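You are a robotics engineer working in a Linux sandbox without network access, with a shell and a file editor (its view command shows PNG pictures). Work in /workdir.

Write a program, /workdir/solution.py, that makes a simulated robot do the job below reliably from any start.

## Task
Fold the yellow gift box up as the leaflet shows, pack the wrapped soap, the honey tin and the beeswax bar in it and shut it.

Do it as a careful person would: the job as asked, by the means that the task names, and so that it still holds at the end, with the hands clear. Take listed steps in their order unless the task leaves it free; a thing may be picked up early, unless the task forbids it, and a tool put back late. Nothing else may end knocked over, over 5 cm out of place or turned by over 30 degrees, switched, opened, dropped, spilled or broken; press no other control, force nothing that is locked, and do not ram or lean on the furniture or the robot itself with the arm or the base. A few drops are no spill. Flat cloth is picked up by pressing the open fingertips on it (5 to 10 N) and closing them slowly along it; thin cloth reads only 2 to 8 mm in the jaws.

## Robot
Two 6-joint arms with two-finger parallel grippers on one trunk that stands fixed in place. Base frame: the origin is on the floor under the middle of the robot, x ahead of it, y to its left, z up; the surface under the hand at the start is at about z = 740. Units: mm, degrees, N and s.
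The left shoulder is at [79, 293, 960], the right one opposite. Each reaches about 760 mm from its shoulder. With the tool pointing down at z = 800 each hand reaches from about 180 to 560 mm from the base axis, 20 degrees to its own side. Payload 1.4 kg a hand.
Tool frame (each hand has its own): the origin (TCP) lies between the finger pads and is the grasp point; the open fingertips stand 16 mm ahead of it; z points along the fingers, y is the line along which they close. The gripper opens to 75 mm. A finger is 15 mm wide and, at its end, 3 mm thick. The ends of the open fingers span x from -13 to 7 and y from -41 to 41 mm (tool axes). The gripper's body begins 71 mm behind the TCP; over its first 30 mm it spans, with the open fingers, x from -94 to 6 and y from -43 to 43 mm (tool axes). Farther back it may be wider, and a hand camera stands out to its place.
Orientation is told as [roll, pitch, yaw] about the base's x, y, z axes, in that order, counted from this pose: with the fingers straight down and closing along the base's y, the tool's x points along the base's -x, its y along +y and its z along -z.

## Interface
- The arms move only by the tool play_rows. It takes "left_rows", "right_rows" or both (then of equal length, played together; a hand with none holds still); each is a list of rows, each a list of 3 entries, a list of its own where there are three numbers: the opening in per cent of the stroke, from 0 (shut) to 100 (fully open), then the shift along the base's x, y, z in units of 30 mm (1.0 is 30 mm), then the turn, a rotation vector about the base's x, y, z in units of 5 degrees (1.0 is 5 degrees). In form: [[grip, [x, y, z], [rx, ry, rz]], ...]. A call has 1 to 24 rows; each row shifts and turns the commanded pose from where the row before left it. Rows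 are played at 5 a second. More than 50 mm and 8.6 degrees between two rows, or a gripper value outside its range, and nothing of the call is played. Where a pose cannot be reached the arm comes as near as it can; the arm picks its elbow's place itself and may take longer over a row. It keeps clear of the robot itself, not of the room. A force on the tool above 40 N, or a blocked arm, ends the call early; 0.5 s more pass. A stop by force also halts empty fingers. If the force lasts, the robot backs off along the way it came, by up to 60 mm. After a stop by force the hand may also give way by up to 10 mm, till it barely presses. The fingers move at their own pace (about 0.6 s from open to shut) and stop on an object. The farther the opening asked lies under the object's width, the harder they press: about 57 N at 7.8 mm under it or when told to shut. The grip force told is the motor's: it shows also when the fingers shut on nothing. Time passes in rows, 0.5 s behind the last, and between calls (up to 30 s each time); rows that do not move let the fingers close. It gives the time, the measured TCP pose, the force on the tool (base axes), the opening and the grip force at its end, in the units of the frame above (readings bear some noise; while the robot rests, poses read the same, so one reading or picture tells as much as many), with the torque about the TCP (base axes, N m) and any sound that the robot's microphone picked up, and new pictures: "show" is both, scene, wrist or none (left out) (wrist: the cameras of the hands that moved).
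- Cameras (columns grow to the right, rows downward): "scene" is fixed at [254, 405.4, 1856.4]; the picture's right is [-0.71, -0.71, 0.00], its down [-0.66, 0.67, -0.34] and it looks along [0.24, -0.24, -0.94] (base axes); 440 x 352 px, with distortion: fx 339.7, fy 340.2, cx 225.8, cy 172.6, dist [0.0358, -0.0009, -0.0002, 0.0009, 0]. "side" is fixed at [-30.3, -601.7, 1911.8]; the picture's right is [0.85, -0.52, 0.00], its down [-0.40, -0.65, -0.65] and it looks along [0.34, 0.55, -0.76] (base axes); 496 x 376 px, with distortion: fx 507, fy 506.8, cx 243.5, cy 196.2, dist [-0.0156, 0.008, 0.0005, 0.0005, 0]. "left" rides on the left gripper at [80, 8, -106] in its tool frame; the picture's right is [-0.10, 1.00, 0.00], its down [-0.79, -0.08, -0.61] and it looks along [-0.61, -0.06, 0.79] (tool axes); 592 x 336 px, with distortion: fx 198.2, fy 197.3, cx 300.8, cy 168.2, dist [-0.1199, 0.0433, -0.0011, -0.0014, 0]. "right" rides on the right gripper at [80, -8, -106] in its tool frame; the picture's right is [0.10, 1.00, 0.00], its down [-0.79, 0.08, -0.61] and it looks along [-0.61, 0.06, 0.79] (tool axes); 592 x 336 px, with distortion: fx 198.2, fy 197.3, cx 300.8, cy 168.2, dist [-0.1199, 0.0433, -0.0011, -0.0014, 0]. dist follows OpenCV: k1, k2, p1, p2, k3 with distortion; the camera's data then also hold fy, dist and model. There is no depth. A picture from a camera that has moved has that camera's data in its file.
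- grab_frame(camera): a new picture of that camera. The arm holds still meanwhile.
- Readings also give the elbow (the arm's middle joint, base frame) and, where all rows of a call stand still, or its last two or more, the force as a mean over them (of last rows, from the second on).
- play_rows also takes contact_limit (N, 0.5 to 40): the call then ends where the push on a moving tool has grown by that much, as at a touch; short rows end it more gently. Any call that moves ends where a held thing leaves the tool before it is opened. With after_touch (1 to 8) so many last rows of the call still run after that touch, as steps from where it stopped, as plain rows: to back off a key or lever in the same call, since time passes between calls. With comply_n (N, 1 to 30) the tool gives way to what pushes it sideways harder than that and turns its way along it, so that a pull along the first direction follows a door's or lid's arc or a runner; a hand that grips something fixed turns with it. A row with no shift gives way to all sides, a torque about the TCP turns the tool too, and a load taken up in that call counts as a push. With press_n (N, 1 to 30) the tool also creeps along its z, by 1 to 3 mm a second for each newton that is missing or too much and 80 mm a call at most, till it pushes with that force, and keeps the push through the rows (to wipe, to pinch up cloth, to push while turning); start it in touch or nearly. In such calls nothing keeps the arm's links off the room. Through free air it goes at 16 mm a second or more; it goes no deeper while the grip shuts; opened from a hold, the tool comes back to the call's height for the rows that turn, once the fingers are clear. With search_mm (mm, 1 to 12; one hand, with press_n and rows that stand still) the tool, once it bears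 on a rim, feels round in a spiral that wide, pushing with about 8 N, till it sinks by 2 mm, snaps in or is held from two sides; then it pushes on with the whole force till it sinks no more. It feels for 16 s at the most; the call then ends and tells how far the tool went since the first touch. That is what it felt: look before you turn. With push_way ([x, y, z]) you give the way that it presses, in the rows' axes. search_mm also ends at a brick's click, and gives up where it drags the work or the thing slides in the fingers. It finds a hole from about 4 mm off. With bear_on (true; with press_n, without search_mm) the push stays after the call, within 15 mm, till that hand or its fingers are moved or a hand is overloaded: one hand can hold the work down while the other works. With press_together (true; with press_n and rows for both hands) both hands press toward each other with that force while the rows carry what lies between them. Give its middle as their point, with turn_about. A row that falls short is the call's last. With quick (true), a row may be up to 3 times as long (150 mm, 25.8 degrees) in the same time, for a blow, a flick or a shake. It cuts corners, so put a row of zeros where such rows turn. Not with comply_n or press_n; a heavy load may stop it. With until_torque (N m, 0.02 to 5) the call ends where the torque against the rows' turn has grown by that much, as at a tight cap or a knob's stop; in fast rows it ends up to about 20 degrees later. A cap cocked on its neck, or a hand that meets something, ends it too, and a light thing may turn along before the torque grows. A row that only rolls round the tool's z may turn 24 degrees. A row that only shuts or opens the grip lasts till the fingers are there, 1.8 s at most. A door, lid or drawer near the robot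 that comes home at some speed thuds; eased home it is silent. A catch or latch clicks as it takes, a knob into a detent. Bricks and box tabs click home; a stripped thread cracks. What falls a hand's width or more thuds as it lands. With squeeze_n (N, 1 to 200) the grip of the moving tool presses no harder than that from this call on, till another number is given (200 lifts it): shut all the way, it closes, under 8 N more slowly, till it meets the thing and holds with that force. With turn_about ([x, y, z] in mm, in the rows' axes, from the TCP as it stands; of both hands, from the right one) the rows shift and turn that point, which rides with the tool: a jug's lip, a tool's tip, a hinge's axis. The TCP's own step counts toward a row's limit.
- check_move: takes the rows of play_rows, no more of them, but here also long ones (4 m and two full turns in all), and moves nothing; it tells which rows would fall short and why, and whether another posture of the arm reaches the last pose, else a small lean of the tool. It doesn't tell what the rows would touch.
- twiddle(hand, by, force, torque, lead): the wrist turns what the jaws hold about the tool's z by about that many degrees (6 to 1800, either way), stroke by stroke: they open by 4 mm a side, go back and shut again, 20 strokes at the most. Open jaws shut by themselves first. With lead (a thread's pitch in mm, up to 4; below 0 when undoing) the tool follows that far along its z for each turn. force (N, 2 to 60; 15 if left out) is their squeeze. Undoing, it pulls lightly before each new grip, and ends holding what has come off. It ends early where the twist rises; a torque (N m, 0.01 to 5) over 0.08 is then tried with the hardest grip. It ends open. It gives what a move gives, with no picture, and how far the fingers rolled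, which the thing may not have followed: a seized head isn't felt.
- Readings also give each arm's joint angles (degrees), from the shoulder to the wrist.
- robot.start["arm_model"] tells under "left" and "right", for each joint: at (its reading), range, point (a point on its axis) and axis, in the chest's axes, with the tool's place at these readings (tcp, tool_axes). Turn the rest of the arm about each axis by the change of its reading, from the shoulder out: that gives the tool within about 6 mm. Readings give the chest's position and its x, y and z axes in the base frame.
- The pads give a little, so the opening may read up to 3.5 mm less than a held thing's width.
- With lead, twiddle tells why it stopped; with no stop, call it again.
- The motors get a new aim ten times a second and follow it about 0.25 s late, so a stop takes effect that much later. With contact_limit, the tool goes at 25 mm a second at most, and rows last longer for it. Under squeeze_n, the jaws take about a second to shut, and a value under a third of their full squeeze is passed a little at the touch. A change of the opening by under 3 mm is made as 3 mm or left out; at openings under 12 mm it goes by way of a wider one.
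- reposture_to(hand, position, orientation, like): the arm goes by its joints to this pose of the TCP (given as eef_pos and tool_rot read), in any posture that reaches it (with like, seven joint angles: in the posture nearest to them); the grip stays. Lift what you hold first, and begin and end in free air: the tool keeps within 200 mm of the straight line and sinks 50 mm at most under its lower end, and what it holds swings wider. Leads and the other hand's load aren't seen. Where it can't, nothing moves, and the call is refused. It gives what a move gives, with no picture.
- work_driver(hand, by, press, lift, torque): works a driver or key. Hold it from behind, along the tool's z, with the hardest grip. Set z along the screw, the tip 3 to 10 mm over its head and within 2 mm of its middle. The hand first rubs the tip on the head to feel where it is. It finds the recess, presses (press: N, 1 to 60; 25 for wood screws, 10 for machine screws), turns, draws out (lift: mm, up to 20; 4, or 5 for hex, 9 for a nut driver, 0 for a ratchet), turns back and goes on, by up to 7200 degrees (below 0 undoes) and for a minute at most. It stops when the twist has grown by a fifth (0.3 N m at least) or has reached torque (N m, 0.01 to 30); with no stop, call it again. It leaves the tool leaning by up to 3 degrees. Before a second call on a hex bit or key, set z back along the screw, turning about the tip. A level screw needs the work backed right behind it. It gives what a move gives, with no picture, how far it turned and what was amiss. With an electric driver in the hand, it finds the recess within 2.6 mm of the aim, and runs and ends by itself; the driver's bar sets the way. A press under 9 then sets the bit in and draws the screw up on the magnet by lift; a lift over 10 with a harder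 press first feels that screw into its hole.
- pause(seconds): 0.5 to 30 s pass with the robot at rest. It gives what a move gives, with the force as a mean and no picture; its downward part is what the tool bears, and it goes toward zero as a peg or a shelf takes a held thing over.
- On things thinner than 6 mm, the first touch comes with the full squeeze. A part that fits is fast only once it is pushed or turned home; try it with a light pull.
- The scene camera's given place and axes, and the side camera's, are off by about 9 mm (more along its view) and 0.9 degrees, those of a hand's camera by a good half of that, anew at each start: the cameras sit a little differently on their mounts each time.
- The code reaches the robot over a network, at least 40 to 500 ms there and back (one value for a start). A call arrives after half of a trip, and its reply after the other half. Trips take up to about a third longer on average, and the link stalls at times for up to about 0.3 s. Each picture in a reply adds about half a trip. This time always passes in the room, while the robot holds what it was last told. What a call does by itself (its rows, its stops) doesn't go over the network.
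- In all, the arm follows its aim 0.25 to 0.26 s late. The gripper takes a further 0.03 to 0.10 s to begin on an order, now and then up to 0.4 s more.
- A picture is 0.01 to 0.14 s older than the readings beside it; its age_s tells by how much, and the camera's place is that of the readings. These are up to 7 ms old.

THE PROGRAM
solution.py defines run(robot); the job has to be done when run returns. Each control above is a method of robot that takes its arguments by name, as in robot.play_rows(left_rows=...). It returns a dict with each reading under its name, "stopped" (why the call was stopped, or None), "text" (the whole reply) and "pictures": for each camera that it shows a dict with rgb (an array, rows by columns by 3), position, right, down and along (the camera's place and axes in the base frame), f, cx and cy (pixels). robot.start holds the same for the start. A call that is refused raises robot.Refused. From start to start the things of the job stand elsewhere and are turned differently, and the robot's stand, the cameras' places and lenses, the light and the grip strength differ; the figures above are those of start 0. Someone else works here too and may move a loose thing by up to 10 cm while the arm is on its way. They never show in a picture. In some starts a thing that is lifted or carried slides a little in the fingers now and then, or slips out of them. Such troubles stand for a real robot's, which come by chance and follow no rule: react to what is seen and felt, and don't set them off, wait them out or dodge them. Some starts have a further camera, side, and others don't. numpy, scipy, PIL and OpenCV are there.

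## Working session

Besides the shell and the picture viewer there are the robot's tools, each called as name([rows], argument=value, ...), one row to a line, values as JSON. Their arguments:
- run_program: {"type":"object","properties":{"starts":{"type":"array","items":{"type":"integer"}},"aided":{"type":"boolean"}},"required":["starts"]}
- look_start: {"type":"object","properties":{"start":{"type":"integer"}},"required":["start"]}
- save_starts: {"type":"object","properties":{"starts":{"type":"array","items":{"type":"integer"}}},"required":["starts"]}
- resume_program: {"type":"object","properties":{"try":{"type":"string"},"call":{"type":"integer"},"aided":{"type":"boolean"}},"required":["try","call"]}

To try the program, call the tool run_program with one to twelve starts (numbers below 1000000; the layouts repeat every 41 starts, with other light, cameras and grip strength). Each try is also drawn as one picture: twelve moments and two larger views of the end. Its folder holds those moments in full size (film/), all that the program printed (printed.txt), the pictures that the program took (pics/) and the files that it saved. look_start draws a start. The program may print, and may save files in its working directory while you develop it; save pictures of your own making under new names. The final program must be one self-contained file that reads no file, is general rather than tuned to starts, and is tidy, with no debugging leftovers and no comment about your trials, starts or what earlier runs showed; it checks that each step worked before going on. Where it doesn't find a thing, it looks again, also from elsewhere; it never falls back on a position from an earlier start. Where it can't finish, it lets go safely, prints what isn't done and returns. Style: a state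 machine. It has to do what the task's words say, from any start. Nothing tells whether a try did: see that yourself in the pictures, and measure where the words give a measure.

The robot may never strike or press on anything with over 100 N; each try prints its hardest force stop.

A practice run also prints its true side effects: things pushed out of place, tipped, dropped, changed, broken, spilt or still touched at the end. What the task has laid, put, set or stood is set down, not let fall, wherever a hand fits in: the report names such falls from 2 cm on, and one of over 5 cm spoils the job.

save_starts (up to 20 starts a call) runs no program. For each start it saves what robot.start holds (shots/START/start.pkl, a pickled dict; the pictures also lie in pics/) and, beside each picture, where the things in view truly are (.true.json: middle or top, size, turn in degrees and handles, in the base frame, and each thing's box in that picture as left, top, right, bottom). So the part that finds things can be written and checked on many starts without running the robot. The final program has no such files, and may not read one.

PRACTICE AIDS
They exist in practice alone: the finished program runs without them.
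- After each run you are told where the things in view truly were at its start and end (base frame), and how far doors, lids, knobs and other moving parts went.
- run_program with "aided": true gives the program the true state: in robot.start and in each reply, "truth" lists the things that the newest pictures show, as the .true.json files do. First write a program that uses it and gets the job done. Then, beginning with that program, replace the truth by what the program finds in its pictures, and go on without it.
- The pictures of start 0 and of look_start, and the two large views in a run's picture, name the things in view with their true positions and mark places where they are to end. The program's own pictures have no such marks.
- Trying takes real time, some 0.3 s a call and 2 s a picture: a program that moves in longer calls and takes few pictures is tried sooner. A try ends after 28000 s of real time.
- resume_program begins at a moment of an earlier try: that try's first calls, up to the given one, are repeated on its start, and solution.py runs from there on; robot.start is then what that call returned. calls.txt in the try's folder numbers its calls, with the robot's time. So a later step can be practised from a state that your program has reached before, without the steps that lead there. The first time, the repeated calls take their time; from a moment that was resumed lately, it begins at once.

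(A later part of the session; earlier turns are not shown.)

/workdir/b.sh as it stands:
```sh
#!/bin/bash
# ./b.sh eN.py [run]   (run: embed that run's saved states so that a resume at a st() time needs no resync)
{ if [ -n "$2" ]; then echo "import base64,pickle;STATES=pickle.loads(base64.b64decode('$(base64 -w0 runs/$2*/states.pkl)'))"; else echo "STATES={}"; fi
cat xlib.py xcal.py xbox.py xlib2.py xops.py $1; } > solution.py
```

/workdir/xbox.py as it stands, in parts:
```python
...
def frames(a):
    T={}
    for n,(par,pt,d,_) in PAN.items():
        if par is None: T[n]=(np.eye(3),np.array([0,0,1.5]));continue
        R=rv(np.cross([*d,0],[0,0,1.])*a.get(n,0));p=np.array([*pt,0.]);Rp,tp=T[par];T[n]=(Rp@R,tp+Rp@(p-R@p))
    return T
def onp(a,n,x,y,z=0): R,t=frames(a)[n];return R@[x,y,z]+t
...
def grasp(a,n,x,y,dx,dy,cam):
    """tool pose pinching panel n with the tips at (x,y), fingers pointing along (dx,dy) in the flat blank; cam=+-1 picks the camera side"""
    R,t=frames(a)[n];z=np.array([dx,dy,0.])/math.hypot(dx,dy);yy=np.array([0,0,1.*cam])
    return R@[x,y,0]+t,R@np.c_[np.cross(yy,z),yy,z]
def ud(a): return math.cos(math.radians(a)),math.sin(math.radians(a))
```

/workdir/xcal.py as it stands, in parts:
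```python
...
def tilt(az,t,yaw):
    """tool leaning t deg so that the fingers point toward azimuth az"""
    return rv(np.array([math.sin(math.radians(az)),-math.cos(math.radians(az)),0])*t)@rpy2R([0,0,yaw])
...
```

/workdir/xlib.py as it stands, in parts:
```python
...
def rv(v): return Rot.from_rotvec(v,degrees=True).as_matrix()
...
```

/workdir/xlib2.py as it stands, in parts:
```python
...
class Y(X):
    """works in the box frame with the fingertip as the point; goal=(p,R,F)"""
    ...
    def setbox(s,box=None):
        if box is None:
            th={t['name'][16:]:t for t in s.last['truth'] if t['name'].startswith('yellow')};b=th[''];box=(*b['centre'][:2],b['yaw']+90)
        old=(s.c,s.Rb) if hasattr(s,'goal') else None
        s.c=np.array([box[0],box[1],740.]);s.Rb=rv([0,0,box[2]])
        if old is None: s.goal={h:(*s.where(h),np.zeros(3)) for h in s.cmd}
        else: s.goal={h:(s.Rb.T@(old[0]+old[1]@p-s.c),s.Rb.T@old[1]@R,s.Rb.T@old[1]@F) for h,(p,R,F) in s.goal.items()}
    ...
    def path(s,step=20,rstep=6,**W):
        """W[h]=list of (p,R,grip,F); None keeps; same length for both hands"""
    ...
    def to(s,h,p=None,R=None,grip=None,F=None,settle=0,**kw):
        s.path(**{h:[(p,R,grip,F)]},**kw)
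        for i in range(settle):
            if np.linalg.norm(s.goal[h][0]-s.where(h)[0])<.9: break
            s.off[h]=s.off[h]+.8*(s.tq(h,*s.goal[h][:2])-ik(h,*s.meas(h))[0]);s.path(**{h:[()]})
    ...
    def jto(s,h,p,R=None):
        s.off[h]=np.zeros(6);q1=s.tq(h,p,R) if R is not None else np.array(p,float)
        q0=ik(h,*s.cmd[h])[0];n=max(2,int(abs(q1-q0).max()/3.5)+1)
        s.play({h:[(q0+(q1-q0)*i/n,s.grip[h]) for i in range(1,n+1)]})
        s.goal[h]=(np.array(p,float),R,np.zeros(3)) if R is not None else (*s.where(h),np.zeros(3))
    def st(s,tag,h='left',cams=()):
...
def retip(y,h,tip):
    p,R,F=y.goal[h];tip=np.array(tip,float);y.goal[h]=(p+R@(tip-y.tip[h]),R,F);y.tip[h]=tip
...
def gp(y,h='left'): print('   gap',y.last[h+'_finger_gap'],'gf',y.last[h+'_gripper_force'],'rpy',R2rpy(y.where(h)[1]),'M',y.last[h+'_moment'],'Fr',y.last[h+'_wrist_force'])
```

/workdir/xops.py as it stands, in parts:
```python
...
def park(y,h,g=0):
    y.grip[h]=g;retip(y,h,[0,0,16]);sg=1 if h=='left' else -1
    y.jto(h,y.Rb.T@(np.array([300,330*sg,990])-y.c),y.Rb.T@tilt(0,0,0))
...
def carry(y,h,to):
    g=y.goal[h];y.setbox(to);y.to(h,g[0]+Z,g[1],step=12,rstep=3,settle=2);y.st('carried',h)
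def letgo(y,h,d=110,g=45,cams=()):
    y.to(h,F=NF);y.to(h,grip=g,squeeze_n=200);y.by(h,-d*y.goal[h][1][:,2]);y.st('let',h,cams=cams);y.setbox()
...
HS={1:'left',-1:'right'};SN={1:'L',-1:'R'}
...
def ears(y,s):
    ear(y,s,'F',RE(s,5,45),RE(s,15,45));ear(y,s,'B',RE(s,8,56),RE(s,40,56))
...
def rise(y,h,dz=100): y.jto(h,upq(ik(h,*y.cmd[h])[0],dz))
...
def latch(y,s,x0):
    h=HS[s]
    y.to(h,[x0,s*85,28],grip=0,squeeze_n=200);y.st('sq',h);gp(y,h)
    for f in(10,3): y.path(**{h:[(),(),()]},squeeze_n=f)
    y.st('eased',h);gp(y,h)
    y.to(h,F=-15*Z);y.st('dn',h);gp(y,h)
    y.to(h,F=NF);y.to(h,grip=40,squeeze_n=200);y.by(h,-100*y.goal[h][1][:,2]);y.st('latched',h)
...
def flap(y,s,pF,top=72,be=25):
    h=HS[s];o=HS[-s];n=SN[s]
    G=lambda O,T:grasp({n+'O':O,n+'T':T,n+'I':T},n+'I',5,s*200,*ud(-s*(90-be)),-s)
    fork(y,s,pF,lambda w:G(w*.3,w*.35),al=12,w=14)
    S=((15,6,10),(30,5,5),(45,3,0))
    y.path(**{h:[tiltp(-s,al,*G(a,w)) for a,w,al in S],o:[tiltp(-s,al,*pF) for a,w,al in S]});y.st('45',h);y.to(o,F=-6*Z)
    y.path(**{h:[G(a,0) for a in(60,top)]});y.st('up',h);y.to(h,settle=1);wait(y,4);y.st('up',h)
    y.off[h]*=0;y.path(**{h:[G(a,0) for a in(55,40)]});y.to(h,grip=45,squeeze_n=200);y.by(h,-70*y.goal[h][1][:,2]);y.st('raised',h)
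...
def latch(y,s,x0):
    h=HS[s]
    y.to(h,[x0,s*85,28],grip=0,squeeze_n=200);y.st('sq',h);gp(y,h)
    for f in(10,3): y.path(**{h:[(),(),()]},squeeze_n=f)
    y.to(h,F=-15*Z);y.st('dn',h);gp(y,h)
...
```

resume_program(try="042_start0", call=216, aided=true)

```text
start 0: the program ran to its end; ended at 518 s after 62 calls; force stops 3, the hardest at 40 N; side effects: none; picture: runs/044_start0/film.png
truly, at the start (base frame, mm): yellow gift box middle [371.0, 201.0, 741.0], turned -100.0 degrees; wrapped soap middle [510.0, -228.0, 756.0], turned -108.0 degrees; yellow gift box inside top [375.0, 200.0, 743.0], turned -100.0 degrees; honey tin middle [338.0, -181.0, 757.0], turned -105.0 degrees; beeswax bar middle [425.0, -204.0, 756.0], turned -101.0 degrees; goods board middle [425.0, -204.0, 744.0], turned -105.0 degrees; yellow gift box front wall middle [284.0, 216.0, 741.0], turned to 0.0 degrees (shut 90.0, open 0.0); yellow gift box back wall middle [458.0, 186.0, 741.0], turned to -0.0 degrees (shut 90.0, open 0.0); yellow gift box right outer wall middle [349.0, 78.0, 741.0], turned to -0.0 degrees (shut 90.0, open 0.0); yellow gift box right front ear middle [267.0, 110.0, 741.0], turned to -0.0 degrees (shut 90.0, open 0.0); yellow gift box right back ear middle [437.0, 80.0, 741.0], turned to 0.0 degrees (shut 90.0, open 0.0); yellow gift box left front ear middle [304.0, 322.0, 741.0], turned to -0.0 degrees (shut 90.0, open 0.0); yellow gift box left outer wall middle [392.0, 324.0, 741.0], turned to -0.0 degrees (shut 90.0, open 0.0); yellow gift box right wall top middle [342.0, 39.0, 741.0], turned to 0.0 degrees (shut 90.0, open 0.0); yellow gift box left back ear middle [474.0, 292.0, 741.0], turned to 0.0 degrees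 (shut 90.0, open 0.0); yellow gift box left wall top middle [399.0, 363.0, 741.0], turned to 0.0 degrees (shut 90.0, open 0.0)
truly, at the end (base frame, mm): yellow gift box middle [432.0, 166.0, 741.0], turned -77.0 degrees; wrapped soap middle [535.0, -206.0, 756.0], turned -117.0 degrees; yellow gift box inside top [436.0, 167.0, 743.0], turned -77.0 degrees; honey tin middle [339.0, -181.0, 757.0], turned -105.0 degrees; beeswax bar middle [425.0, -204.0, 756.0], turned -101.0 degrees; yellow gift box left wall top middle [414.0, 250.0, 815.0], turned to 80.1 degrees (shut 90.0, open 0.0); yellow gift box left front ear middle [386.0, 243.0, 776.0], turned to 89.5 degrees (shut 90.0, open 0.0); yellow gift box left outer wall middle [413.0, 253.0, 778.0], turned to 89.7 degrees (shut 90.0, open 0.0); yellow gift box left inner wall middle [415.0, 246.0, 780.0], turned to 99.3 degrees (shut 90.0, open 0.0); yellow gift box left lid wing middle [521.0, 293.0, 846.0], turned to 1.0 degrees (shut 90.0, open 0.0); yellow gift box left back ear middle [459.0, 260.0, 783.0], turned to 89.3 degrees (shut 90.0, open 0.0); yellow gift box front wall middle [382.0, 155.0, 778.0], turned to 90.5 degrees (shut 90.0, open 0.0); goods board middle [425.0, -204.0, 744.0], turned -105.0 degrees; yellow gift box lid middle [544.0, 192.0, 846.0], turned to -11.2 degrees (shut 90.0, open 0.0); yellow gift box tuck flap middle [594.0, 203.0, 912.0], turned to -0.0 degrees (shut 90.0, open 0.0); yellow gift box back wall middle [499.0, 181.0, 774.0], turned to 63.5 degrees (shut 90.0, open 0.0)
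truly, parts that move: yellow gift box front wall turns from 90 (shut) to 0 (open) degrees: 0 at the start, 0 to 91.3 on the way, 90.5 at the end; yellow gift box back wall turns from 90 (shut) to 0 (open) degrees: -0 at the start, -0 to 92.8 on the way, 63.5 at the end; yellow gift box right outer wall turns from 90 (shut) to 0 (open) degrees: -0 at the start, -0 to 15.4 on the way, 13.2 at the end; yellow gift box right front ear turns from 90 (shut) to 0 (open) degrees: -0 at the start, -0 to 90.4 on the way, 78.6 at the end; yellow gift box right back ear turns from 90 (shut) to 0 (open) degrees: 0 at the start, 0 to 77.5 on the way, 65.4 at the end; yellow gift box left front ear turns from 90 (shut) to 0 (open) degrees: -0 at the start, -0 to 90 on the way, 89.5 at the end; yellow gift box left outer wall turns from 90 (shut) to 0 (open) degrees: -0 at the start, -0 to 90.3 on the way, 89.7 at the end; yellow gift box right wall top turns from 90 (shut) to 0 (open) degrees: 0 at the start, 0 to 32.4 on the way, 31.6 at the end
RW=6.3 (434, 165, 762, 13, 13)
484.0_lowered r [ -9.1 -86.1  36.5] goal [ -4.8 -86.4  45. ] F [ 1.3  0.4 -8.7] B=67.1 F=88.9 LBe=72.4 LI=1.5 LO=29.1 LT=1.7 RBe=65.4 RFe=85.7 RO=13.3 RT=31.6 RW=6.3 (432, 168, 741, 14, 0)
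486.9_r1 l [  5.   70.7 122.3] goal [  5.   67.6 123.4] F [-0.9 -0.8  0.4] F=89.0 LBe=90.0 LFe=90.0 LI=10.7 LO=90.3 LT=12.7 LW=1.0 RBe=65.4 RFe=85.8 RO=13.3 RT=31.6 (432, 168, 742, 14, 0)
488.2_r2 l [ 7.  40.6 85. ] goal [ 5.  38.2 83.4] F [ 1.5 -1.4 -3.6] F=89.1 LBe=90.0 LFe=90.0 LI=12.6 LO=90.3 LT=71.1 LW=1.0 RBe=65.4 RFe=85.8 RO=13.3 RT=31.6 (432, 168, 741, 14, 0)
489.3_r3 l [ 7.9 60.4 58.2] goal [ 5. 61. 55.] F [ 1.3 -0.4 -3.4] B=63.5 F=89.1 LBe=89.8 LFe=89.8 LI=17.3 LO=90.2 LT=93.4 RBe=65.4 RFe=85.8 RO=13.3 RT=31.6 (432, 168, 741, 14, 0)
490.2_r4 l [ 8.6 59.2 38.8] goal [ 5. 61. 35.] F [ 1.8 -0.5 -4.4] B=63.5 F=89.1 LBe=89.9 LFe=89.8 LI=33.0 LO=90.3 LT=93.7 RBe=65.4 RFe=85.8 RO=13.3 RT=31.6 (432, 168, 741, 14, 0)
491.6_r5 l [10.5 70.  32.7] goal [ 5. 72. 28.] F [ 1.1 -0.4 -3. ] B=63.6 F=89.5 LBe=89.6 LFe=89.6 LI=52.4 LO=90.0 LT=93.5 RBe=65.4 RFe=86.5 RO=13.3 RT=31.6 (432, 167, 741, 13, 0)
493.1_r6 l [11.5 76.1 29.5] goal [ 5. 79. 24.] F [ 1.2 -0.2 -3.1] B=63.6 F=89.9 LBe=89.5 LFe=89.5 LI=68.3 LO=89.9 LT=93.5 RBe=65.4 RFe=87.1 RO=13.3 RT=31.6 (432, 166, 741, 13, 0)
   gap 25.7 gf 1.1 rpy [ -0.5 -33.2   0.4] M [0.03, 0.04, 0.08] Fr [-0.4, -0.2, 2.7]
494.5_sq l [12.5 82.1 31. ] goal [ 5. 85. 28.] F [-1.1  0.2  0.4] B=63.5 F=90.3 LBe=89.5 LFe=89.5 LI=110.4 LO=90.0 LT=69.7 RBe=65.4 RFe=87.9 RO=13.3 RT=31.6 (433, 165, 741, 12, 0)
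   gap 8.4 gf 55.9 rpy [ -0.5 -33.3   0.9] M [0.19, 0.04, 0.19] Fr [-0.5, -0.3, 0.6]
TEXT ['heard: click']
499.5_dn l [ 7.1 83.2 23.2] goal [ 5. 85. 28.] F [-3.8  0.8 -8.4] B=63.5 F=90.5 LBe=89.4 LFe=89.5 LI=99.9 LO=89.7 LT=80.4 RBe=65.4 RFe=87.7 RO=13.3 RT=31.6 (433, 165, 741, 12, 0)
   gap 9.3 gf 5.5 rpy [ -0.3 -32.2   0.4] M [0.08, -0.05, 0.06] Fr [4.0, -0.3, 8.4]
504.4_let l [-53.6  83.5 118. ] goal [-53.3  85.  121.3] F [-1.   0.5  2.1] B=63.5 F=90.6 LBe=89.3 LFe=89.5 LI=99.3 LO=89.7 LT=80.1 RBe=65.4 RFe=87.4 RO=13.3 RT=31.6 (432, 165, 741, 12, 0)
509.0_let r [-58.6 -79.7 132.5] goal [-58.8 -81.4 138.3] F [ 0.4  0.2 -0.5] F=90.5 LBe=89.3 LFe=89.5 LI=99.3 LO=89.7 LT=80.1 LW=1.0 RBe=65.4 RFe=78.6 RO=13.2 RT=31.6 (432, 166, 741, 13, 0)
517.4_end l [-94.7 189.1 247.8] goal [-91.7 189.5 250. ] F [ 0.4 -0.   3.5] B=63.5 F=90.5 LBe=89.3 LFe=89.5 LI=99.3 LO=89.7 LT=80.1 LW=1.0 Lid=-11.2 RFe=78.6 (432, 166, 741, 13, 0)
```

```bash
cd /workdir && cut -c1-250 runs/044_start0/printed.txt | head -40; grep -n "" runs/044_start0/calls.txt | sed -n 215,240p | cut -c1-200
```

```text
restored
414.6_F90 r [-47.7 -52.6  43.6] goal [-51.1 -50.   43.5] F [ 0.6 -0.3 -3.5] B=92.8 F=89.6 LBe=88.1 LFe=82.1 LI=1.3 LO=27.9 LT=1.2 LW=1.0 Lid=-11.3 RBe=76.6 RFe=78.4 (434, 167, 742, 10, 0)
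418.4_let r [-50.3 -92.7 106.9] goal [-50.5 -90.  112.8] F [-0.2 -0.5  1.4] B=92.8 F=88.7 LBe=88.1 LFe=80.9 LI=1.3 LO=27.2 LT=1.2 LW=1.0 Lid=-11.3 RBe=76.6 RFe=78.4 RW=6.3 (434, 167, 742, 10, 0)
429.9_tilted l [17.7 98.8 47.2] goal [ 20.  100.5  45.8] F [ 2.7 -1.  -3.3] B=92.7 F=88.6 LBe=87.7 LFe=80.8 LI=1.3 LO=27.2 LT=1.2 LW=1.0 Lid=-11.3 (436, 170, 763, 11, 14)
TEXT ['stopped in row 4 (right hand): the force on the tool passed its limit at 40 N (the readings are from after the stop); the commanded pose is now the measured one']
435.9_under r [   9.2 -210.4   48.5] goal [   5.  -206.7   49.8] F [ 0.5  1.2 -0.5] B=92.5 F=88.6 LBe=87.2 LFe=80.7 LI=1.3 LO=27.2 LT=1.2 LW=1.0 Lid=-11.3 (437, 170, 763, 12, 14)
439.6_lowered l [15.1 87.4 45.8] goal [20.  89.  47.5] F [  2.2   0.1 -15.8] B=92.5 F=88.6 LBe=88.2 LFe=80.7 LI=1.3 LO=27.2 LT=1.2 LW=1.0 Lid=-11.3 RI=14.2 RO=3.3 RT=23.0 (438, 167, 744, 11, 1)
442.5_r1 r [ -0.6 -63.  119.4] goal [  5.  -67.6 123.4] F [-1.4 -1.6  2.5] B=92.7 F=88.6 LBe=88.4 LFe=80.7 LI=1.3 LO=27.2 LT=1.2 LW=1.0 Lid=-11.3 RBe=77.3 RFe=78.4 RW=6.3 (436, 166, 743, 11, 1)
443.8_r2 r [ -1.5 -41.3  77.2] goal [  5.  -38.2  83.4] F [ 0.6  0.  -0.1] B=92.7 F=88.6 LBe=88.4 LFe=80.7 LI=1.3 LO=27.2 LT=1.2 LW=1.0 RBe=77.3 RFe=78.4 RO=0.6 RW=6.3 (436, 166, 743, 11, 1)
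444.9_r3 r [ -0.9 -63.9  51.1] goal [  5. -61.  55.] F [-0.1 -0.2  0.6] B=92.7 F=88.6 LBe=88.3 LFe=80.7 LI=1.3 LO=27.2 LT=1.2 LW=1.0 RBe=77.2 RFe=78.4 RW=6.3 (436, 167, 743, 11, 1)
445.8_r4 r [  0.5 -64.   31.8] goal [  5. -61.  35.] F [ 0.6  0.3 -0.8] B=92.7 F=88.5 LBe=88.1 LFe=80.7 LI=1.3 LO=27.2 LT=1.2 LW=1.0 RBe=77.2 RFe=78.4 RW=6.3 (437, 167, 742, 11, 0)
446.7_r5 r [ -0.4 -70.9  23.3] goal [  5. -72.  28.] F [ 0.5 -0.2  0.2] B=92.7 F=88.1 LBe=87.9 LFe=80.7 LI=1.3 LO=27.2 LT=1.2 LW=1.0 RBe=77.5 RFe=85.0 RT=32.4 (438, 168, 742, 12, 0)
448.1_r6 r [  0.3 -74.2  20.7] goal [  5. -79.  24.] F [ 0.3 -0.6  0. ] B=92.7 F=88.0 LBe=87.7 LFe=80.7 LI=1.3 LO=27.2 LT=1.2 LW=1.0 RBe=77.4 RFe=90.4 RT=32.4 (437, 168, 742, 12, 0)
   gap 25.4 gf 0.1 rpy [  0.4 -31.8  -0.6] M [-0.09, 0.01, -0.03] Fr [1.2, 3.7, 0.3]
449.0_sq r [  0.4 -84.5  20.1] goal [  5. -85.  28.] F [ 0.  -0.2  1. ] B=92.7 F=89.3 LBe=87.7 LFe=80.9 LI=1.2 LO=25.6 LT=1.2 LW=1.0 RBe=76.0 RFe=88.6 RO=0.4 RT=32.1 (437, 169, 742, 11, 0)
   gap 2.2 gf 56.8 rpy [ -0.4 -31.2  -0.1] M [0.03, 0.06, 0.0] Fr [3.5, 4.4, 0.2]
454.0_dn r [ -3.8 -84.7  10.5] goal [  5. -85.  28.] F [ -1.3  -1.  -10.9] B=92.7 F=91.3 LBe=87.7 LFe=80.1 LO=11.2 LT=1.1 LW=1.0 RBe=72.2 RFe=88.0 RO=0.4 RT=31.9 (437, 169, 741, 11, 0)
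   gap 2.8 gf 6.1 rpy [  0.  -29.9  -0.2] M [-0.17, 0.08, -0.05] Fr [2.1, 1.6, 9.4]
460.6_hold r [ -2.1 -84.8  38.2] goal [  0. -85.  45.] F [-1.  -0.6 -3.6] B=92.7 F=88.1 LBe=87.6 LFe=80.9 LO=21.0 LT=1.1 LW=1.0 RBe=65.4 RFe=87.5 RO=0.6 RT=31.6 RW=6.3 (437, 169, 741, 11, 0)
   gap 2.2 gf 35.3 rpy [  0.5 -31.4  -0.9] M [-0.18, 0.12, -0.06] Fr [5.7, 6.1, 4.8]
465.3_let l [-37.1  89.1 117.9] goal [-37.9  90.  116.4] F [ 1.2 -0.2 -2.1] B=68.1 F=88.2 LBe=72.4 LFe=80.9 LO=21.0 LT=1.1 RBe=65.4 RFe=87.8 RO=9.0 RT=31.6 RW=6.3 (437, 169, 742, 11, 0)
465.3_free l [-38.9  88.3 117.9] goal [-39.6  89.3 116.4] F [ 1.2 -0.2 -2.1] B=68.1 F=88.2 LBe=72.4 LFe=80.9 LO=21.0 LT=1.1 RBe=65.4 RFe=87.8 RO=9.0 RT=31.6 RW=6.3 (437, 169, 742, 11, 0)
475.2_tilted r [ -6.7 -96.4  39.2] goal [ -4.8 -97.3  44.1] F [-0.2 -0.   0.8] B=67.7 F=88.0 LBe=72.4 LFe=80.9 LI=1.2 Lid=-11.2 RBe=65.4 RFe=87.4 RO=13.1 RT=31.6 RW=6.3 (435, 165, 762, 12, 13)
TEXT ['stopped in row 7 (left hand): the force on the tool passed its limit at 40 N (the readings are from after the stop); the commanded pose is now the measured one']
TEXT ['stopped in row 5 (left hand): the force on the tool passed its limit at 40 N (the readings are from after the stop); the commanded pose is now the measured one']
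480.6_under l [  2.1 205.1  48.4] goal [  5.  206.7  49.8] F [ 0.9 -0.4 -0.6] B=67.7 F=87.9 LI=1.2 LO=21.3 LT=1.1 Lid=-11.2 RBe=65.4 RFe=87.0 RO=13.3 RT=31.6 RW=6.3 (434, 165, 762, 13, 13)
484.0_lowered r [ -9.1 -86.1  36.5] goal [ -4.8 -86.4  45. ] F [ 1.3  0.4 -8.7] B=67.1 F=88.9 LBe=72.4 LI=1.5 LO=29.1 LT=1.7 RBe=65.4 RFe=85.7 RO=13.3 RT=31.6 RW=6.3 (432, 168, 741, 14, 0)
486.9_r1 l [  5.   70.7 122.3] goal [  5.   67.6 123.4] F [-0.9 -0.8  0.4] F=89.0 LBe=90.0 LFe=90.0 LI=10.7 LO=90.3 LT=12.7 LW=1.0 RBe=65.4 RFe=85.8 RO=13.3 RT=31.6 (432, 168, 742, 14, 0)
488.2_r2 l [ 7.  40.6 85. ] goal [ 5.  38.2 83.4] F [ 1.5 -1.4 -3.6] F=89.1 LBe=90.0 LFe=90.0 LI=12.6 LO=90.3 LT=71.1 LW=1.0 RBe=65.4 RFe=85.8 RO=13.3 RT=31.6 (432, 168, 741, 14, 0)
489.3_r3 l [ 7.9 60.4 58.2] goal [ 5. 61. 55.] F [ 1.3 -0.4 -3.4] B=63.5 F=89.1 LBe=89.8 LFe=89.8 LI=17.3 LO=90.2 LT=93.4 RBe=65.4 RFe=85.8 RO=13.3 RT=31.6 (432, 168, 741, 14, 0)
490.2_r4 l [ 8.6 59.2 38.8] goal [ 5. 61. 35.] F [ 1.8 -0.5 -4.4] B=63.5 F=89.1 LBe=89.9 LFe=89.8 LI=33.0 LO=90.3 LT=93.7 RBe=65.4 RFe=85.8 RO=13.3 RT=31.6 (432, 168, 741, 14, 0)
491.6_r5 l [10.5 70.  32.7] goal [ 5. 72. 28.] F [ 1.1 -0.4 -3. ] B=63.6 F=89.5 LBe=89.6 LFe=89.6 LI=52.4 LO=90.0 LT=93.5 RBe=65.4 RFe=86.5 RO=13.3 RT=31.6 (432, 167, 741, 13, 0)
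493.1_r6 l [11.5 76.1 29.5] goal [ 5. 79. 24.] F [ 1.2 -0.2 -3.1] B=63.6 F=89.9 LBe=89.5 LFe=89.5 LI=68.3 LO=89.9 LT=93.5 RBe=65.4 RFe=87.1 RO=13.3 RT=31.6 (432, 166, 741, 13, 0)
   gap 25.7 gf 1.1 rpy [ -0.5 -33.2   0.4] M [0.03, 0.04, 0.08] Fr [-0.4, -0.2, 2.7]
494.5_sq l [12.5 82.1 31. ] goal [ 5. 85. 28.] F [-1.1  0.2  0.4] B=63.5 F=90.3 LBe=89.5 LFe=89.5 LI=110.4 LO=90.0 LT=69.7 RBe=65.4 RFe=87.9 RO=13.3 RT=31.6 (433, 165, 741, 12, 0)
   gap 8.4 gf 55.9 rpy [ -0.5 -33.3   0.9] M [0.19, 0.04, 0.19] Fr [-0.5, -0.3, 0.6]
TEXT ['heard: click']
499.5_dn l [ 7.1 83.2 23.2] goal [ 5. 85. 28.] F [-3.8  0.8 -8.4] B=63.5 F=90.5 LBe=89.4 LFe=89.5 LI=99.9 LO=89.7 LT=80.4 RBe=65.4 RFe=87.7 RO=13.3 RT=31.6 (433, 165, 741, 12, 0)
   gap 9.3 gf 5.5 rpy [ -0.3 -32.2   0.4] M [0.08, -0.05, 0.06] Fr [4.0, -0.3, 8.4]
504.4_let l [-53.6  83.5 118. ] goal [-53.3  85.  121.3] F [-1.   0.5  2.1] B=63.5 F=90.6 LBe=89.3 LFe=89.5 LI=99.3 LO=89.7 LT=80.1 RBe=65.4 RFe=87.4 RO=13.3 RT=31.6 (432, 165, 741, 12, 0)
215:215 412.0 s play_rows
216:216 413.6 s play_rows
217:217 414.6 s play_rows
218:218 415.7 s play_rows
219:219 416.9 s play_rows
220:220 418.4 s play_rows
221:221 420.6 s play_rows
222:222 426.1 s play_rows
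223:223 428.2 s play_rows
224:224 429.9 s play_rows
225:225 432.0 s play_rows
226:226 432.9 s play_rows
227:227 434.6 s play_rows
228:228 435.9 s play_rows
229:229 437.6 s play_rows
230:230 439.6 s play_rows
231:231 442.5 s play_rows
232:232 443.8 s play_rows
233:233 444.9 s play_rows
234:234 445.8 s play_rows
235:235 446.7 s play_rows
236:236 448.1 s play_rows
237:237 449.0 s play_rows
238:238 450.3 s play_rows
239:239 451.6 s play_rows
240:240 454.0 s play_rows
```

```bash
cd /workdir
cat >> xops.py <<'E'
def earpinch(y,s,B0,e0,pit=40):
    h=HS[s];y.grip[h]=55;retip(y,h,[0,0,16]);n=SN[s]+'Be'
    G=lambda B,e:grasp({'B':B,n:e},n,51.5+46,s*113,*ud(180+s*pit),-s)
    p,R=G(B0,e0);y.jto(h,p-90*R[:,2],R);y.to(h,p-45*R[:,2],settle=2);y.to(h,p);y.to(h,grip=0,squeeze_n=200);y.st('earpinch',h);gp(y,h)
    y.to(h,*G(68,89),F=-6*Z);y.st('B68',h)
    def up():
        y.path(**{h:[(*G(B,89),None,-Z*f) for B,f in((75,7),(82,8),(89,10))]});y.to(h,F=-14*Z);y.st('B90',h)
    return up
def roll3(y,s,O0,mid=None,be=32,x0=5):
    h=HS[s];n=SN[s];gap=62;y.grip[h]=gap/.75;retip(y,h,[0,-s*(gap/2+2),16])
    R=lambda t:rv([-s*t,0,0])@tilt(0,be,0)
    A=lambda O,T:{n+'O':O,n+'T':T,n+'I':T}
    P=lambda O,T,t=4,r=48:onp(A(O,T),n+'I',x0,s*(168.1+r),-t)
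    Fn=lambda O,T:frames(A(O,T))[n+'I'][0][:,2]*1.0
    y.grip[h]=10;retip(y,h,[0,0,16])
    y.jto(h,[x0-40,s*300,130],R(45));y.to(h,[x0,s*255,25],settle=1);y.to(h,[x0,s*195,25]);y.to(h,P(42,0));y.st('under',h)
    y.goal[h]=(P(42,0),R(45),NF);y.tip[h]=np.array([0,-s*(gap/2+2),16]);y.grip[h]=gap/.75;y.to(h,P(48,2),R(42));
    y.path(**{h:[(P(O,T),R(t),None,Fn(O,T)) for O,T,t in((60,4,35),(80,8,15))]});y.st('r0',h)
    if mid: mid()
    y.path(**{h:[(P(O,T),R(t),None,Fn(O,T)) for O,T,t in((87,18,5),(88,28,0),(88,37,0),(88,46,0))]});y.st('r2',h)
    retip(y,h,[0,0,16]);yc=lambda g:[x0,s*(92-g/2)]
    y.to(h,[*yc(gap),55],F=-1*Z);y.st('r3',h)
    y.to(h,[*yc(gap),35])
    y.to(h,[*yc(40),28],grip=40/.75,F=NF)
    y.to(h,[*yc(26),24],grip=26/.75);y.st('r6',h);gp(y,h)
E
cat > e25.py <<'E'
def run(robot):
    y=Y(robot)
    letgo(y,'left',80);rise(y,'left');park(y,'left')
    h='right';y.setbox();y.grip[h]=45;retip(y,h,[0,0,16]);pF=p,R=grasp({'F':89},'F',-51.5-42,-50,*ud(30),-1)
    y.jto(h,p-110*R[:,2],R);y.to(h,p-45*R[:,2],settle=2);y.to(h,p);y.to(h,grip=0,squeeze_n=40);y.st('pinched',h)
    carry(y,'right',(430,170,10));y.to('right',pF[0],F=-8*Z)
    ears(y,1);flap(y,1,pF);rise(y,'left');y.st('a',cams=['left'])
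    up=earpinch(y,1,58,73)
    letgo(y,'right',80);y.to('right',[-80,-200,170])
    roll3(y,-1,32,up);latch(y,-1,5)
    h='right';y.to(h,F=NF);y.to(h,grip=30,squeeze_n=200);y.to(h,[0,-85,45]);y.to(h,grip=0,squeeze_n=40);y.to(h,F=-6*Z);y.st('hold',h);gp(y,h)
    letgo(y,'left',90);y.st('free',cams=['left'])
    y.to('left',[-80,200,170])
    roll3(y,1,28);latch(y,1,5)
    letgo(y,'left',110,40);letgo(y,'right',110,40);park(y,'left');park(y,'right');y.st('end',cams=['left','scene'])
E
./b.sh e25.py 040
```

```text
(no output)
```

resume_program(try="040_start0", call=153, aided=true)

```text
start 0: the program ran to its end; ended at 507 s after 122 calls; force stops 0; side effects: none; picture: runs/045_start0/film.png
truly, at the start (base frame, mm): yellow gift box middle [371.0, 201.0, 741.0], turned -100.0 degrees; wrapped soap middle [510.0, -228.0, 756.0], turned -108.0 degrees; yellow gift box inside top [375.0, 200.0, 743.0], turned -100.0 degrees; honey tin middle [338.0, -181.0, 757.0], turned -105.0 degrees; beeswax bar middle [425.0, -204.0, 756.0], turned -101.0 degrees; goods board middle [425.0, -204.0, 744.0], turned -105.0 degrees; yellow gift box front wall middle [284.0, 216.0, 741.0], turned to 0.0 degrees (shut 90.0, open 0.0); yellow gift box back wall middle [458.0, 186.0, 741.0], turned to -0.0 degrees (shut 90.0, open 0.0); yellow gift box right outer wall middle [349.0, 78.0, 741.0], turned to -0.0 degrees (shut 90.0, open 0.0); yellow gift box right front ear middle [267.0, 110.0, 741.0], turned to -0.0 degrees (shut 90.0, open 0.0); yellow gift box right back ear middle [437.0, 80.0, 741.0], turned to 0.0 degrees (shut 90.0, open 0.0); yellow gift box left front ear middle [304.0, 322.0, 741.0], turned to -0.0 degrees (shut 90.0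, open 0.0); yellow gift box left outer wall middle [392.0, 324.0, 741.0], turned to -0.0 degrees (shut 90.0, open 0.0); yellow gift box right wall top middle [342.0, 39.0, 741.0], turned to 0.0 degrees (shut 90.0, open 0.0); yellow gift box left back ear middle [474.0, 292.0, 741.0], turned to 0.0 degrees (shut 90.0, open 0.0); yellow gift box left wall top middle [399.0, 363.0, 741.0], turned to 0.0 degrees (shut 90.0, open 0.0)
truly, at the end (base frame, mm): yellow gift box middle [432.0, 167.0, 741.0], turned -80.0 degrees; wrapped soap middle [510.0, -228.0, 756.0], turned -108.0 degrees; yellow gift box inside top [436.0, 168.0, 743.0], turned -80.0 degrees; honey tin middle [338.0, -181.0, 757.0], turned -105.0 degrees; beeswax bar middle [425.0, -204.0, 756.0], turned -101.0 degrees; yellow gift box left lid wing middle [476.0, 280.0, 862.0], turned to 1.1 degrees (shut 90.0, open 0.0); yellow gift box left wall top middle [417.0, 251.0, 815.0], turned to 81.2 degrees (shut 90.0, open 0.0); yellow gift box left front ear middle [389.0, 245.0, 777.0], turned to 89.5 degrees (shut 90.0, open 0.0); yellow gift box tuck flap middle [512.0, 181.0, 944.0], turned to -0.0 degrees (shut 90.0, open 0.0); yellow gift box left outer wall middle [417.0, 254.0, 778.0], turned to 89.7 degrees (shut 90.0, open 0.0); yellow gift box left inner wall middle [418.0, 247.0, 780.0], turned to 98.2 degrees (shut 90.0, open 0.0); yellow gift box left back ear middle [446.0, 256.0, 777.0], turned to 89.5 degrees (shut 90.0, open 0.0); yellow gift box lid middle [495.0, 178.0, 863.0], turned to -11.2 degrees (shut 90.0, open 0.0); yellow gift box front wall middle [381.0, 158.0, 778.0], turned to 89.0 degrees (shut 90.0, open 0.0); goods board middle [425.0, -204.0, 744.0], turned -105.0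 degrees; yellow gift box back wall middle [484.0, 176.0, 778.0], turned to 88.9 degrees (shut 90.0, open 0.0)
truly, parts that move: yellow gift box front wall turns from 90 (shut) to 0 (open) degrees: 0 at the start, 0 to 89.5 on the way, 89 at the end; yellow gift box back wall turns from 90 (shut) to 0 (open) degrees: -0 at the start, -0 to 88.9 on the way, 88.9 at the end; yellow gift box right outer wall turns from 90 (shut) to 0 (open) degrees: -0 at the start, -0 to 90.3 on the way, 89.7 at the end; yellow gift box right front ear turns from 90 (shut) to 0 (open) degrees: -0 at the start, -0 to 89.9 on the way, 89.5 at the end; yellow gift box right back ear turns from 90 (shut) to 0 (open) degrees: 0 at the start, 0 to 89.9 on the way, 89.5 at the end; yellow gift box left front ear turns from 90 (shut) to 0 (open) degrees: -0 at the start, -12.6 to 140.1 on the way, 89.5 at the end; yellow gift box left outer wall turns from 90 (shut) to 0 (open) degrees: -0 at the start, -2 to 90.3 on the way, 89.7 at the end; yellow gift box right wall top turns from 90 (shut) to 0 (open) degrees: 0 at the start, 0 to 90.8 on the way, 81.5 at the end
-0.11, -0.12] Fr [3.3, 4.3, 3.2]
460.3_let l [-33.   87.7 112.7] goal [-32.4  86.4 117.9] F [-1.7  0.3  2.5] B=88.4 F=88.0 LBe=81.4 LFe=80.7 LW=1.1 RBe=89.5 RFe=89.5 RI=98.4 RO=89.7 RT=82.0 RW=6.3 (434, 170, 742, 9, 0)
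460.3_free l [-35.3  84.3 112.7] goal [-34.7  83.1 117.9] F [-1.7  0.2  2.5] B=88.4 F=88.0 LBe=81.4 LFe=80.7 LW=1.1 RBe=89.5 RFe=89.5 RI=98.4 RO=89.7 RT=82.0 RW=6.3 (434, 170, 742, 9, 0)
472.4_under l [  3.1 187.1  78.5] goal [  5. 186.  84.] F [-0.8 -0.2 -0. ] B=88.4 F=88.0 LI=1.8 LO=41.8 LT=2.1 RBe=89.5 RFe=89.5 RI=98.3 RO=89.7 RT=82.0 RW=6.3 (433, 169, 742, 10, 0)
475.8_r0 l [  3.4  99.7 123.7] goal [  5.  100.2 128.3] F [-1.4  0.1  0.9] F=88.1 LI=4.2 LO=81.5 LT=4.7 LW=1.1 RBe=89.5 RFe=89.5 RI=98.3 RO=89.7 RT=82.0 RW=6.3 (433, 169, 742, 10, 0)
477.5_r2 l [ 4.6 42.5 83.2] goal [ 5.  38.2 83.4] F [ 1.7 -1.4 -3.9] LBe=89.9 LFe=89.9 LI=12.4 LO=90.3 LT=73.0 LW=1.1 RBe=89.5 RFe=89.5 RI=98.4 RO=89.7 RT=81.9 (433, 169, 741, 10, 0)
478.6_r3 l [ 7.5 63.3 56.8] goal [ 5. 61. 55.] F [ 1.  -0.6 -3.6] B=88.4 LBe=89.8 LFe=89.8 LI=14.0 LO=90.2 LT=99.4 RBe=89.5 RFe=89.5 RI=98.4 RO=89.7 RT=81.9 (433, 169, 741, 10, 0)
481.3_r6 l [10.9 75.5 29.5] goal [ 5. 79. 24.] F [ 1.8 -0.1 -4.7] B=88.4 LBe=89.9 LFe=89.9 LI=61.0 LO=90.3 LT=99.5 RBe=89.6 RFe=89.6 RI=98.2 RO=90.1 RT=82.2 (433, 167, 741, 10, 0)
   gap 26.4 gf 0.5 rpy [ -0.5 -33.2   0.3] M [0.01, 0.04, 0.09] Fr [1.2, -1.9, 2.3]
482.7_sq l [10.7 82.1 31.1] goal [ 5. 85. 28.] F [ 0.4  0.3 -1.9] LBe=89.5 LFe=89.5 LI=109.5 LO=89.9 LT=70.6 RBe=89.6 RFe=89.6 RI=98.1 RO=90.1 RT=82.2 RW=6.3 (433, 166, 741, 10, 0)
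   gap 8.4 gf 55.2 rpy [ -0.7 -32.9   0.7] M [0.23, 0.18, 0.17] Fr [-0.5, -1.9, 1.7]
TEXT ['heard: click']
487.8_dn l [ 4.7 83.3 21.3] goal [ 5. 85. 28.] F [-3.1  1.  -9.2] LBe=89.5 LFe=89.5 LI=99.0 LO=89.7 LT=81.3 RBe=89.5 RFe=89.5 RI=98.1 RO=90.0 RT=82.2 RW=6.3 (433, 166, 741, 10, 0)
   gap 9.3 gf 5.7 rpy [ -0.3 -31.5   0.4] M [0.07, -0.1, 0.05] Fr [1.9, -0.8, 8.1]
492.7_let l [-54.   86.8 118. ] goal [-53.3  85.  121.3] F [-0.2 -0.   0.5] B=88.8 F=88.9 LFe=89.5 LI=98.2 LT=81.2 RBe=89.5 RFe=89.5 RI=98.1 RO=90.0 RT=82.2 RW=6.3 (433, 166, 741, 10, 0)
497.2_let r [-51.6 -81.3 134.6] goal [-54.5 -84.4 138.3] F [-0.7 -0.2  1. ] LBe=89.5 LFe=89.5 LI=98.2 LO=89.7 LT=81.2 LW=1.1 RFe=89.5 RI=97.8 RO=89.7 RT=81.5 RW=6.3 (432, 167, 741, 10, 0)
505.9_end l [-102.4  182.7  248.7] goal [-101.7  183.4  250. ] F [0.  0.1 1.9] B=88.9 F=89.0 LBe=89.5 LFe=89.5 LI=98.2 LO=89.7 LT=81.2 LW=1.1 Lid=-11.2 (432, 167, 741, 10, 0)
```

```bash
cd /workdir && cut -c1-210 runs/045_start0/printed.txt | head -36
```

```text
303.9_let l [-30.7   8.5 118.4] goal [-28.5   8.8 121.1] F [-0.2  0.5  1.8] B=56.4 F=88.1 LBe=1.0 LFe=-12.3 LO=0.4 LT=1.2 LW=1.1 Lid=-11.3 RBe=73.6 RFe=81.0 (400, 167, 741, 0, 0)
326.1_pinched r [-52.2 -49.4  44. ] goal [-52.2 -50.   43.5] F [ 0.3  0.9 -1.2] B=56.6 F=88.6 LFe=-12.3 Lid=-11.3 RBe=73.6 RFe=81.7 RO=32.6 RW=6.3 (401, 166, 742, 0, 0)
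329.4_carried r [-51.  -49.8  45.4] goal [-52.2 -50.   44.5] F [0.1 0.1 0.2] B=56.8 F=88.4 LFe=-12.3 Lid=-11.3 RBe=73.6 RFe=81.0 RO=31.7 RW=6.3 (430, 171, 742, 10, 1)
339.4_ear l [-23.8  61.2  22.3] goal [-21.5  64.3  28.1] F [-1.2 -0.6  0.4] B=56.8 F=88.9 LBe=1.0 LFe=139.2 LI=1.2 LT=1.1 RBe=73.6 RFe=81.2 RO=29.3 (432, 170, 742, 10, 0)
346.8_ear l [-23.2  63.3  28.3] goal [-21.5  64.3  28.1] F [-1.   0.5  0.9] B=56.8 F=88.9 LBe=1.0 LFe=138.0 LI=1.2 LT=1.1 RBe=73.6 RFe=81.2 RO=29.3 (431, 170, 742, 10, 0)
348.7_out l [-31.9 145.2  75.8] goal [-30.5 145.9  77.7] F [0.8 0.2 0.2] B=56.8 F=88.9 LBe=1.0 LFe=80.7 LI=1.2 LT=1.1 RBe=73.6 RFe=81.2 RO=29.3 (431, 170, 742, 10, 0)
358.7_ear l [40.4 63.6 37.9] goal [40.2 64.3 39.9] F [ 0.8 -1.1 -0.5] B=57.6 F=88.9 LBe=128.2 LFe=80.7 LT=1.1 LW=1.1 RBe=73.6 RFe=80.9 RO=28.1 (431, 170, 741, 10, 0)
366.1_ear l [40.5 63.4 38.4] goal [40.2 64.3 39.9] F [0.3 0.1 0.4] B=57.6 F=89.0 LBe=128.4 LFe=80.7 LT=1.1 LW=1.1 RBe=73.6 RFe=80.9 RO=28.1 (431, 170, 741, 10, 0)
368.0_out l [  0.7 141.9  79.1] goal [ -0.3 142.5  81.2] F [-1.8  1.3  0.8] B=57.6 F=89.0 LBe=75.1 LFe=80.7 LI=1.2 LT=1.1 RBe=73.6 RFe=81.0 RO=28.1 (431, 170, 742, 10, 0)
371.3_tilted r [-49.1 -59.7  51.5] goal [-52.2 -59.9  50.4] F [ 0.5  0.6 -0.5] B=57.7 F=89.1 LBe=75.1 LFe=80.7 LI=1.2 LT=1.1 RBe=73.5 RFe=80.4 RO=26.0 (433, 168, 759, 10, 12)
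382.0_forked l [  5.4 194.1  58.1] goal [  5.  193.4  61.3] F [ 1.8 -1.4 -0.7] B=57.7 F=89.1 LBe=75.1 LFe=80.7 LI=-1.1 LO=-2.0 LT=-1.4 RBe=73.5 RFe=80.6 RO=26.1 (433, 168, 759, 10, 12)
384.1_pinch l [  4.4 188.2  71.7] goal [  5.  189.3  74.9] F [ 0.7 -0.6 -0.3] B=57.7 F=89.1 LBe=75.1 LFe=80.7 LI=5.5 LO=2.8 LT=5.1 RBe=73.5 RFe=80.6 RO=26.3 (433, 168, 759, 10, 12)
   gap 2.2 gf 56.9 rpy [-66.5  -9.9  22.6] M [0.02, -0.07, 0.28] Fr [-2.3, -6.3, 1.0]
386.0_45 l [  5.4 166.1  78. ] goal [  5.  164.5  83. ] F [-0.1 -0.8  0.2] B=57.7 F=88.4 LBe=75.1 LFe=82.2 LI=6.9 LO=36.0 LT=7.9 RBe=73.5 RFe=79.7 RO=27.6 (435, 167, 743, 10, 1)
389.0_up l [  5.9 127.3 104.8] goal [  5.  122.8 107.7] F [ 0.3 -1.6 -1.1] F=88.9 LBe=75.1 LFe=86.8 LI=4.4 LO=63.2 LT=5.6 LW=1.1 RBe=73.5 RFe=79.9 RO=25.5 (436, 168, 742, 10, 0)
395.5_up l [  5.6 123.9 106.9] goal [  5.  122.8 107.7] F [ 0.2 -1.8 -0.4] F=89.0 LBe=75.1 LFe=87.2 LI=2.6 LO=66.5 LT=3.9 LW=1.1 RBe=73.5 RFe=80.2 RO=25.4 (436, 168, 742, 10, 0)
400.0_raised l [-25.9 219.1 111.2] goal [-24.6 222.5 114.1] F [-0.7  2.   1.8] B=57.7 F=89.1 LFe=82.8 LI=1.0 LO=34.2 LT=1.2 RBe=73.5 RFe=80.5 RO=26.2 (435, 168, 741, 10, 0)
401.9_a l [-54.3 203.7 211.2] goal [-54.3 203.7 211.2] F [-0.8  1.6  1.5] B=57.7 F=89.1 LBe=75.1 LFe=82.8 LI=1.0 RBe=73.5 RFe=80.6 RO=26.2 RW=6.3 (435, 168, 741, 10, 0)
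410.1_earpinch l [53.  91.  55.3] goal [53.1 93.1 54.8] F [ 0.2  0.1 -1.4] B=57.3 F=89.0 LBe=72.4 LFe=82.6 LI=1.0 LO=33.9 LT=1.2 LW=1.1 RBe=73.5 RFe=80.5 RO=26.3 (435, 168, 741, 10, 0)
   gap 1.9 gf 57.1 rpy [ -9.4  -9.1 -13.1] M [0.05, -0.03, -0.08] Fr [0.6, -0.3, 1.9]
411.7_B68 l [41.8 84.1 54.1] goal [42.7 85.4 54.7] F [ 1.  -0.1 -8.4] B=67.0 F=89.0 LBe=88.0 LFe=82.6 LI=1.0 LO=33.9 LT=1.2 LW=1.1 RBe=73.5 RFe=80.5 RO=26.4 (435, 168, 741, 10, 0)
415.8_let r [-50.3 -91.5 106.7] goal [-53.4 -90.  112.8] F [0.1 0.1 0.3] B=67.0 LBe=88.0 LFe=81.6 LI=1.0 LO=33.9 LT=1.2 LW=1.1 Lid=-11.2 RFe=79.6 RO=27.6 (435, 168, 742, 11, 0)
430.3_under r [   3.8 -185.6   79.5] goal [   5. -186.   84.] F [ 0.6  0.8 -0.5] B=67.1 LBe=88.0 LFe=80.7 LI=1.0 LO=33.9 LT=1.2 LW=1.1 Lid=-11.2 RI=0.8 RO=43.3 RT=1.0 (435, 168, 742, 11, 0)
433.8_r0 r [  2.4 -96.3 126.3] goal [   5.  -100.2  128.3] F [ 0.6  1.  -0.5] B=67.3 LBe=89.1 LFe=80.7 LI=1.0 LO=33.9 LT=1.2 LW=1.1 RBe=85.8 RI=4.2 RO=82.1 RT=4.8 (434, 169, 742, 10, 0)
436.9_B90 l [16.9 87.2 43. ] goal [24.2 85.4 48. ] F [  1.4  -0.3 -15.1] B=88.2 LBe=90.6 LFe=80.7 LI=1.0 LO=33.9 LT=1.2 LW=1.1 RI=4.2 RO=82.6 RT=4.8 RW=6.3 (434, 169, 742, 10, 0)
438.6_r2 r [  5.4 -37.3  85.3] goal [  5.  -38.2  83.4] F [ 0.5  0.5 -1.9] LBe=90.6 LFe=80.7 LO=33.9 LT=1.2 LW=1.1 RBe=89.8 RFe=89.8 RI=12.9 RO=90.2 RT=69.3 RW=6.3 (434, 169, 742, 10, 0)
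439.7_r3 r [  8.6 -60.2  62.6] goal [  5. -61.  55.] F [ 0.6  0.7 -2.5] LBe=90.6 LFe=80.7 LO=33.9 LT=1.1 LW=1.1 RBe=89.9 RFe=89.9 RI=17.0 RO=90.3 RT=89.5 RW=6.3 (434, 169, 742, 10, 0)
443.0_r6 r [ 11.3 -74.5  30.9] goal [  5. -79.  24.] F [-0.5  0.2 -1.4] B=88.3 LBe=90.8 LFe=80.6 LO=33.8 LT=1.1 LW=1.1 RBe=89.5 RFe=89.5 RI=70.8 RO=90.0 RT=90.8 (434, 169, 741, 10, 0)
   gap 24.8 gf 1.3 rpy [  0.7 -34.   -0.9] M [-0.02, -0.04, -0.06] Fr [1.8, 2.8, 0.6]
444.4_sq r [ 11.  -81.   32.3] goal [  5. -85.  28.] F [-0.9 -0.1 -0.3] B=88.3 LBe=90.9 LFe=80.6 LO=33.8 LT=1.1 LW=1.1 RBe=89.5 RFe=89.5 RI=110.5 RO=89.9 RT=69.6 (434, 170, 741, 10, 0)
   gap 8.4 gf 56.9 rpy [  1.  -33.6  -1.2] M [-0.62, 0.45, -0.27] Fr [3.2, 3.4, 1.5]
TEXT ['heard: click']
448.9_dn r [ -1.6 -80.8   7.8] goal [  5. -85.  28.] F [-2.9 -1.7 -8.8] B=88.3 LBe=91.0 LFe=80.6 LO=33.8 LT=1.1 LW=1.1 RBe=89.5 RFe=89.4 RI=97.9 RO=89.7 RT=82.4 (434, 170, 741, 9, 0)
   gap 9.9 gf 6.7 rpy [  1.1 -30.6  -0.8] M [-0.05, 0.0, -0.03] Fr [-0.8, -4.0, 8.4]
455.6_hold r [  0.2 -80.8  39.9] goal [  0. -85.  45.] F [-0.6 -0.3 -4.8] LBe=91.4 LFe=80.7 LO=32.8 LT=1.1 LW=1.1 RBe=89.5 RFe=89.5 RI=98.4 RO=89.7 RT=82.0 RW=6.3 (434, 170, 742, 9, 0)
   gap 9.0 gf 37.4 rpy [  0.7 -32.1  -0.6] M [-0.04, -0.11, -0.12] Fr [3.3, 4.3, 3.2]
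```

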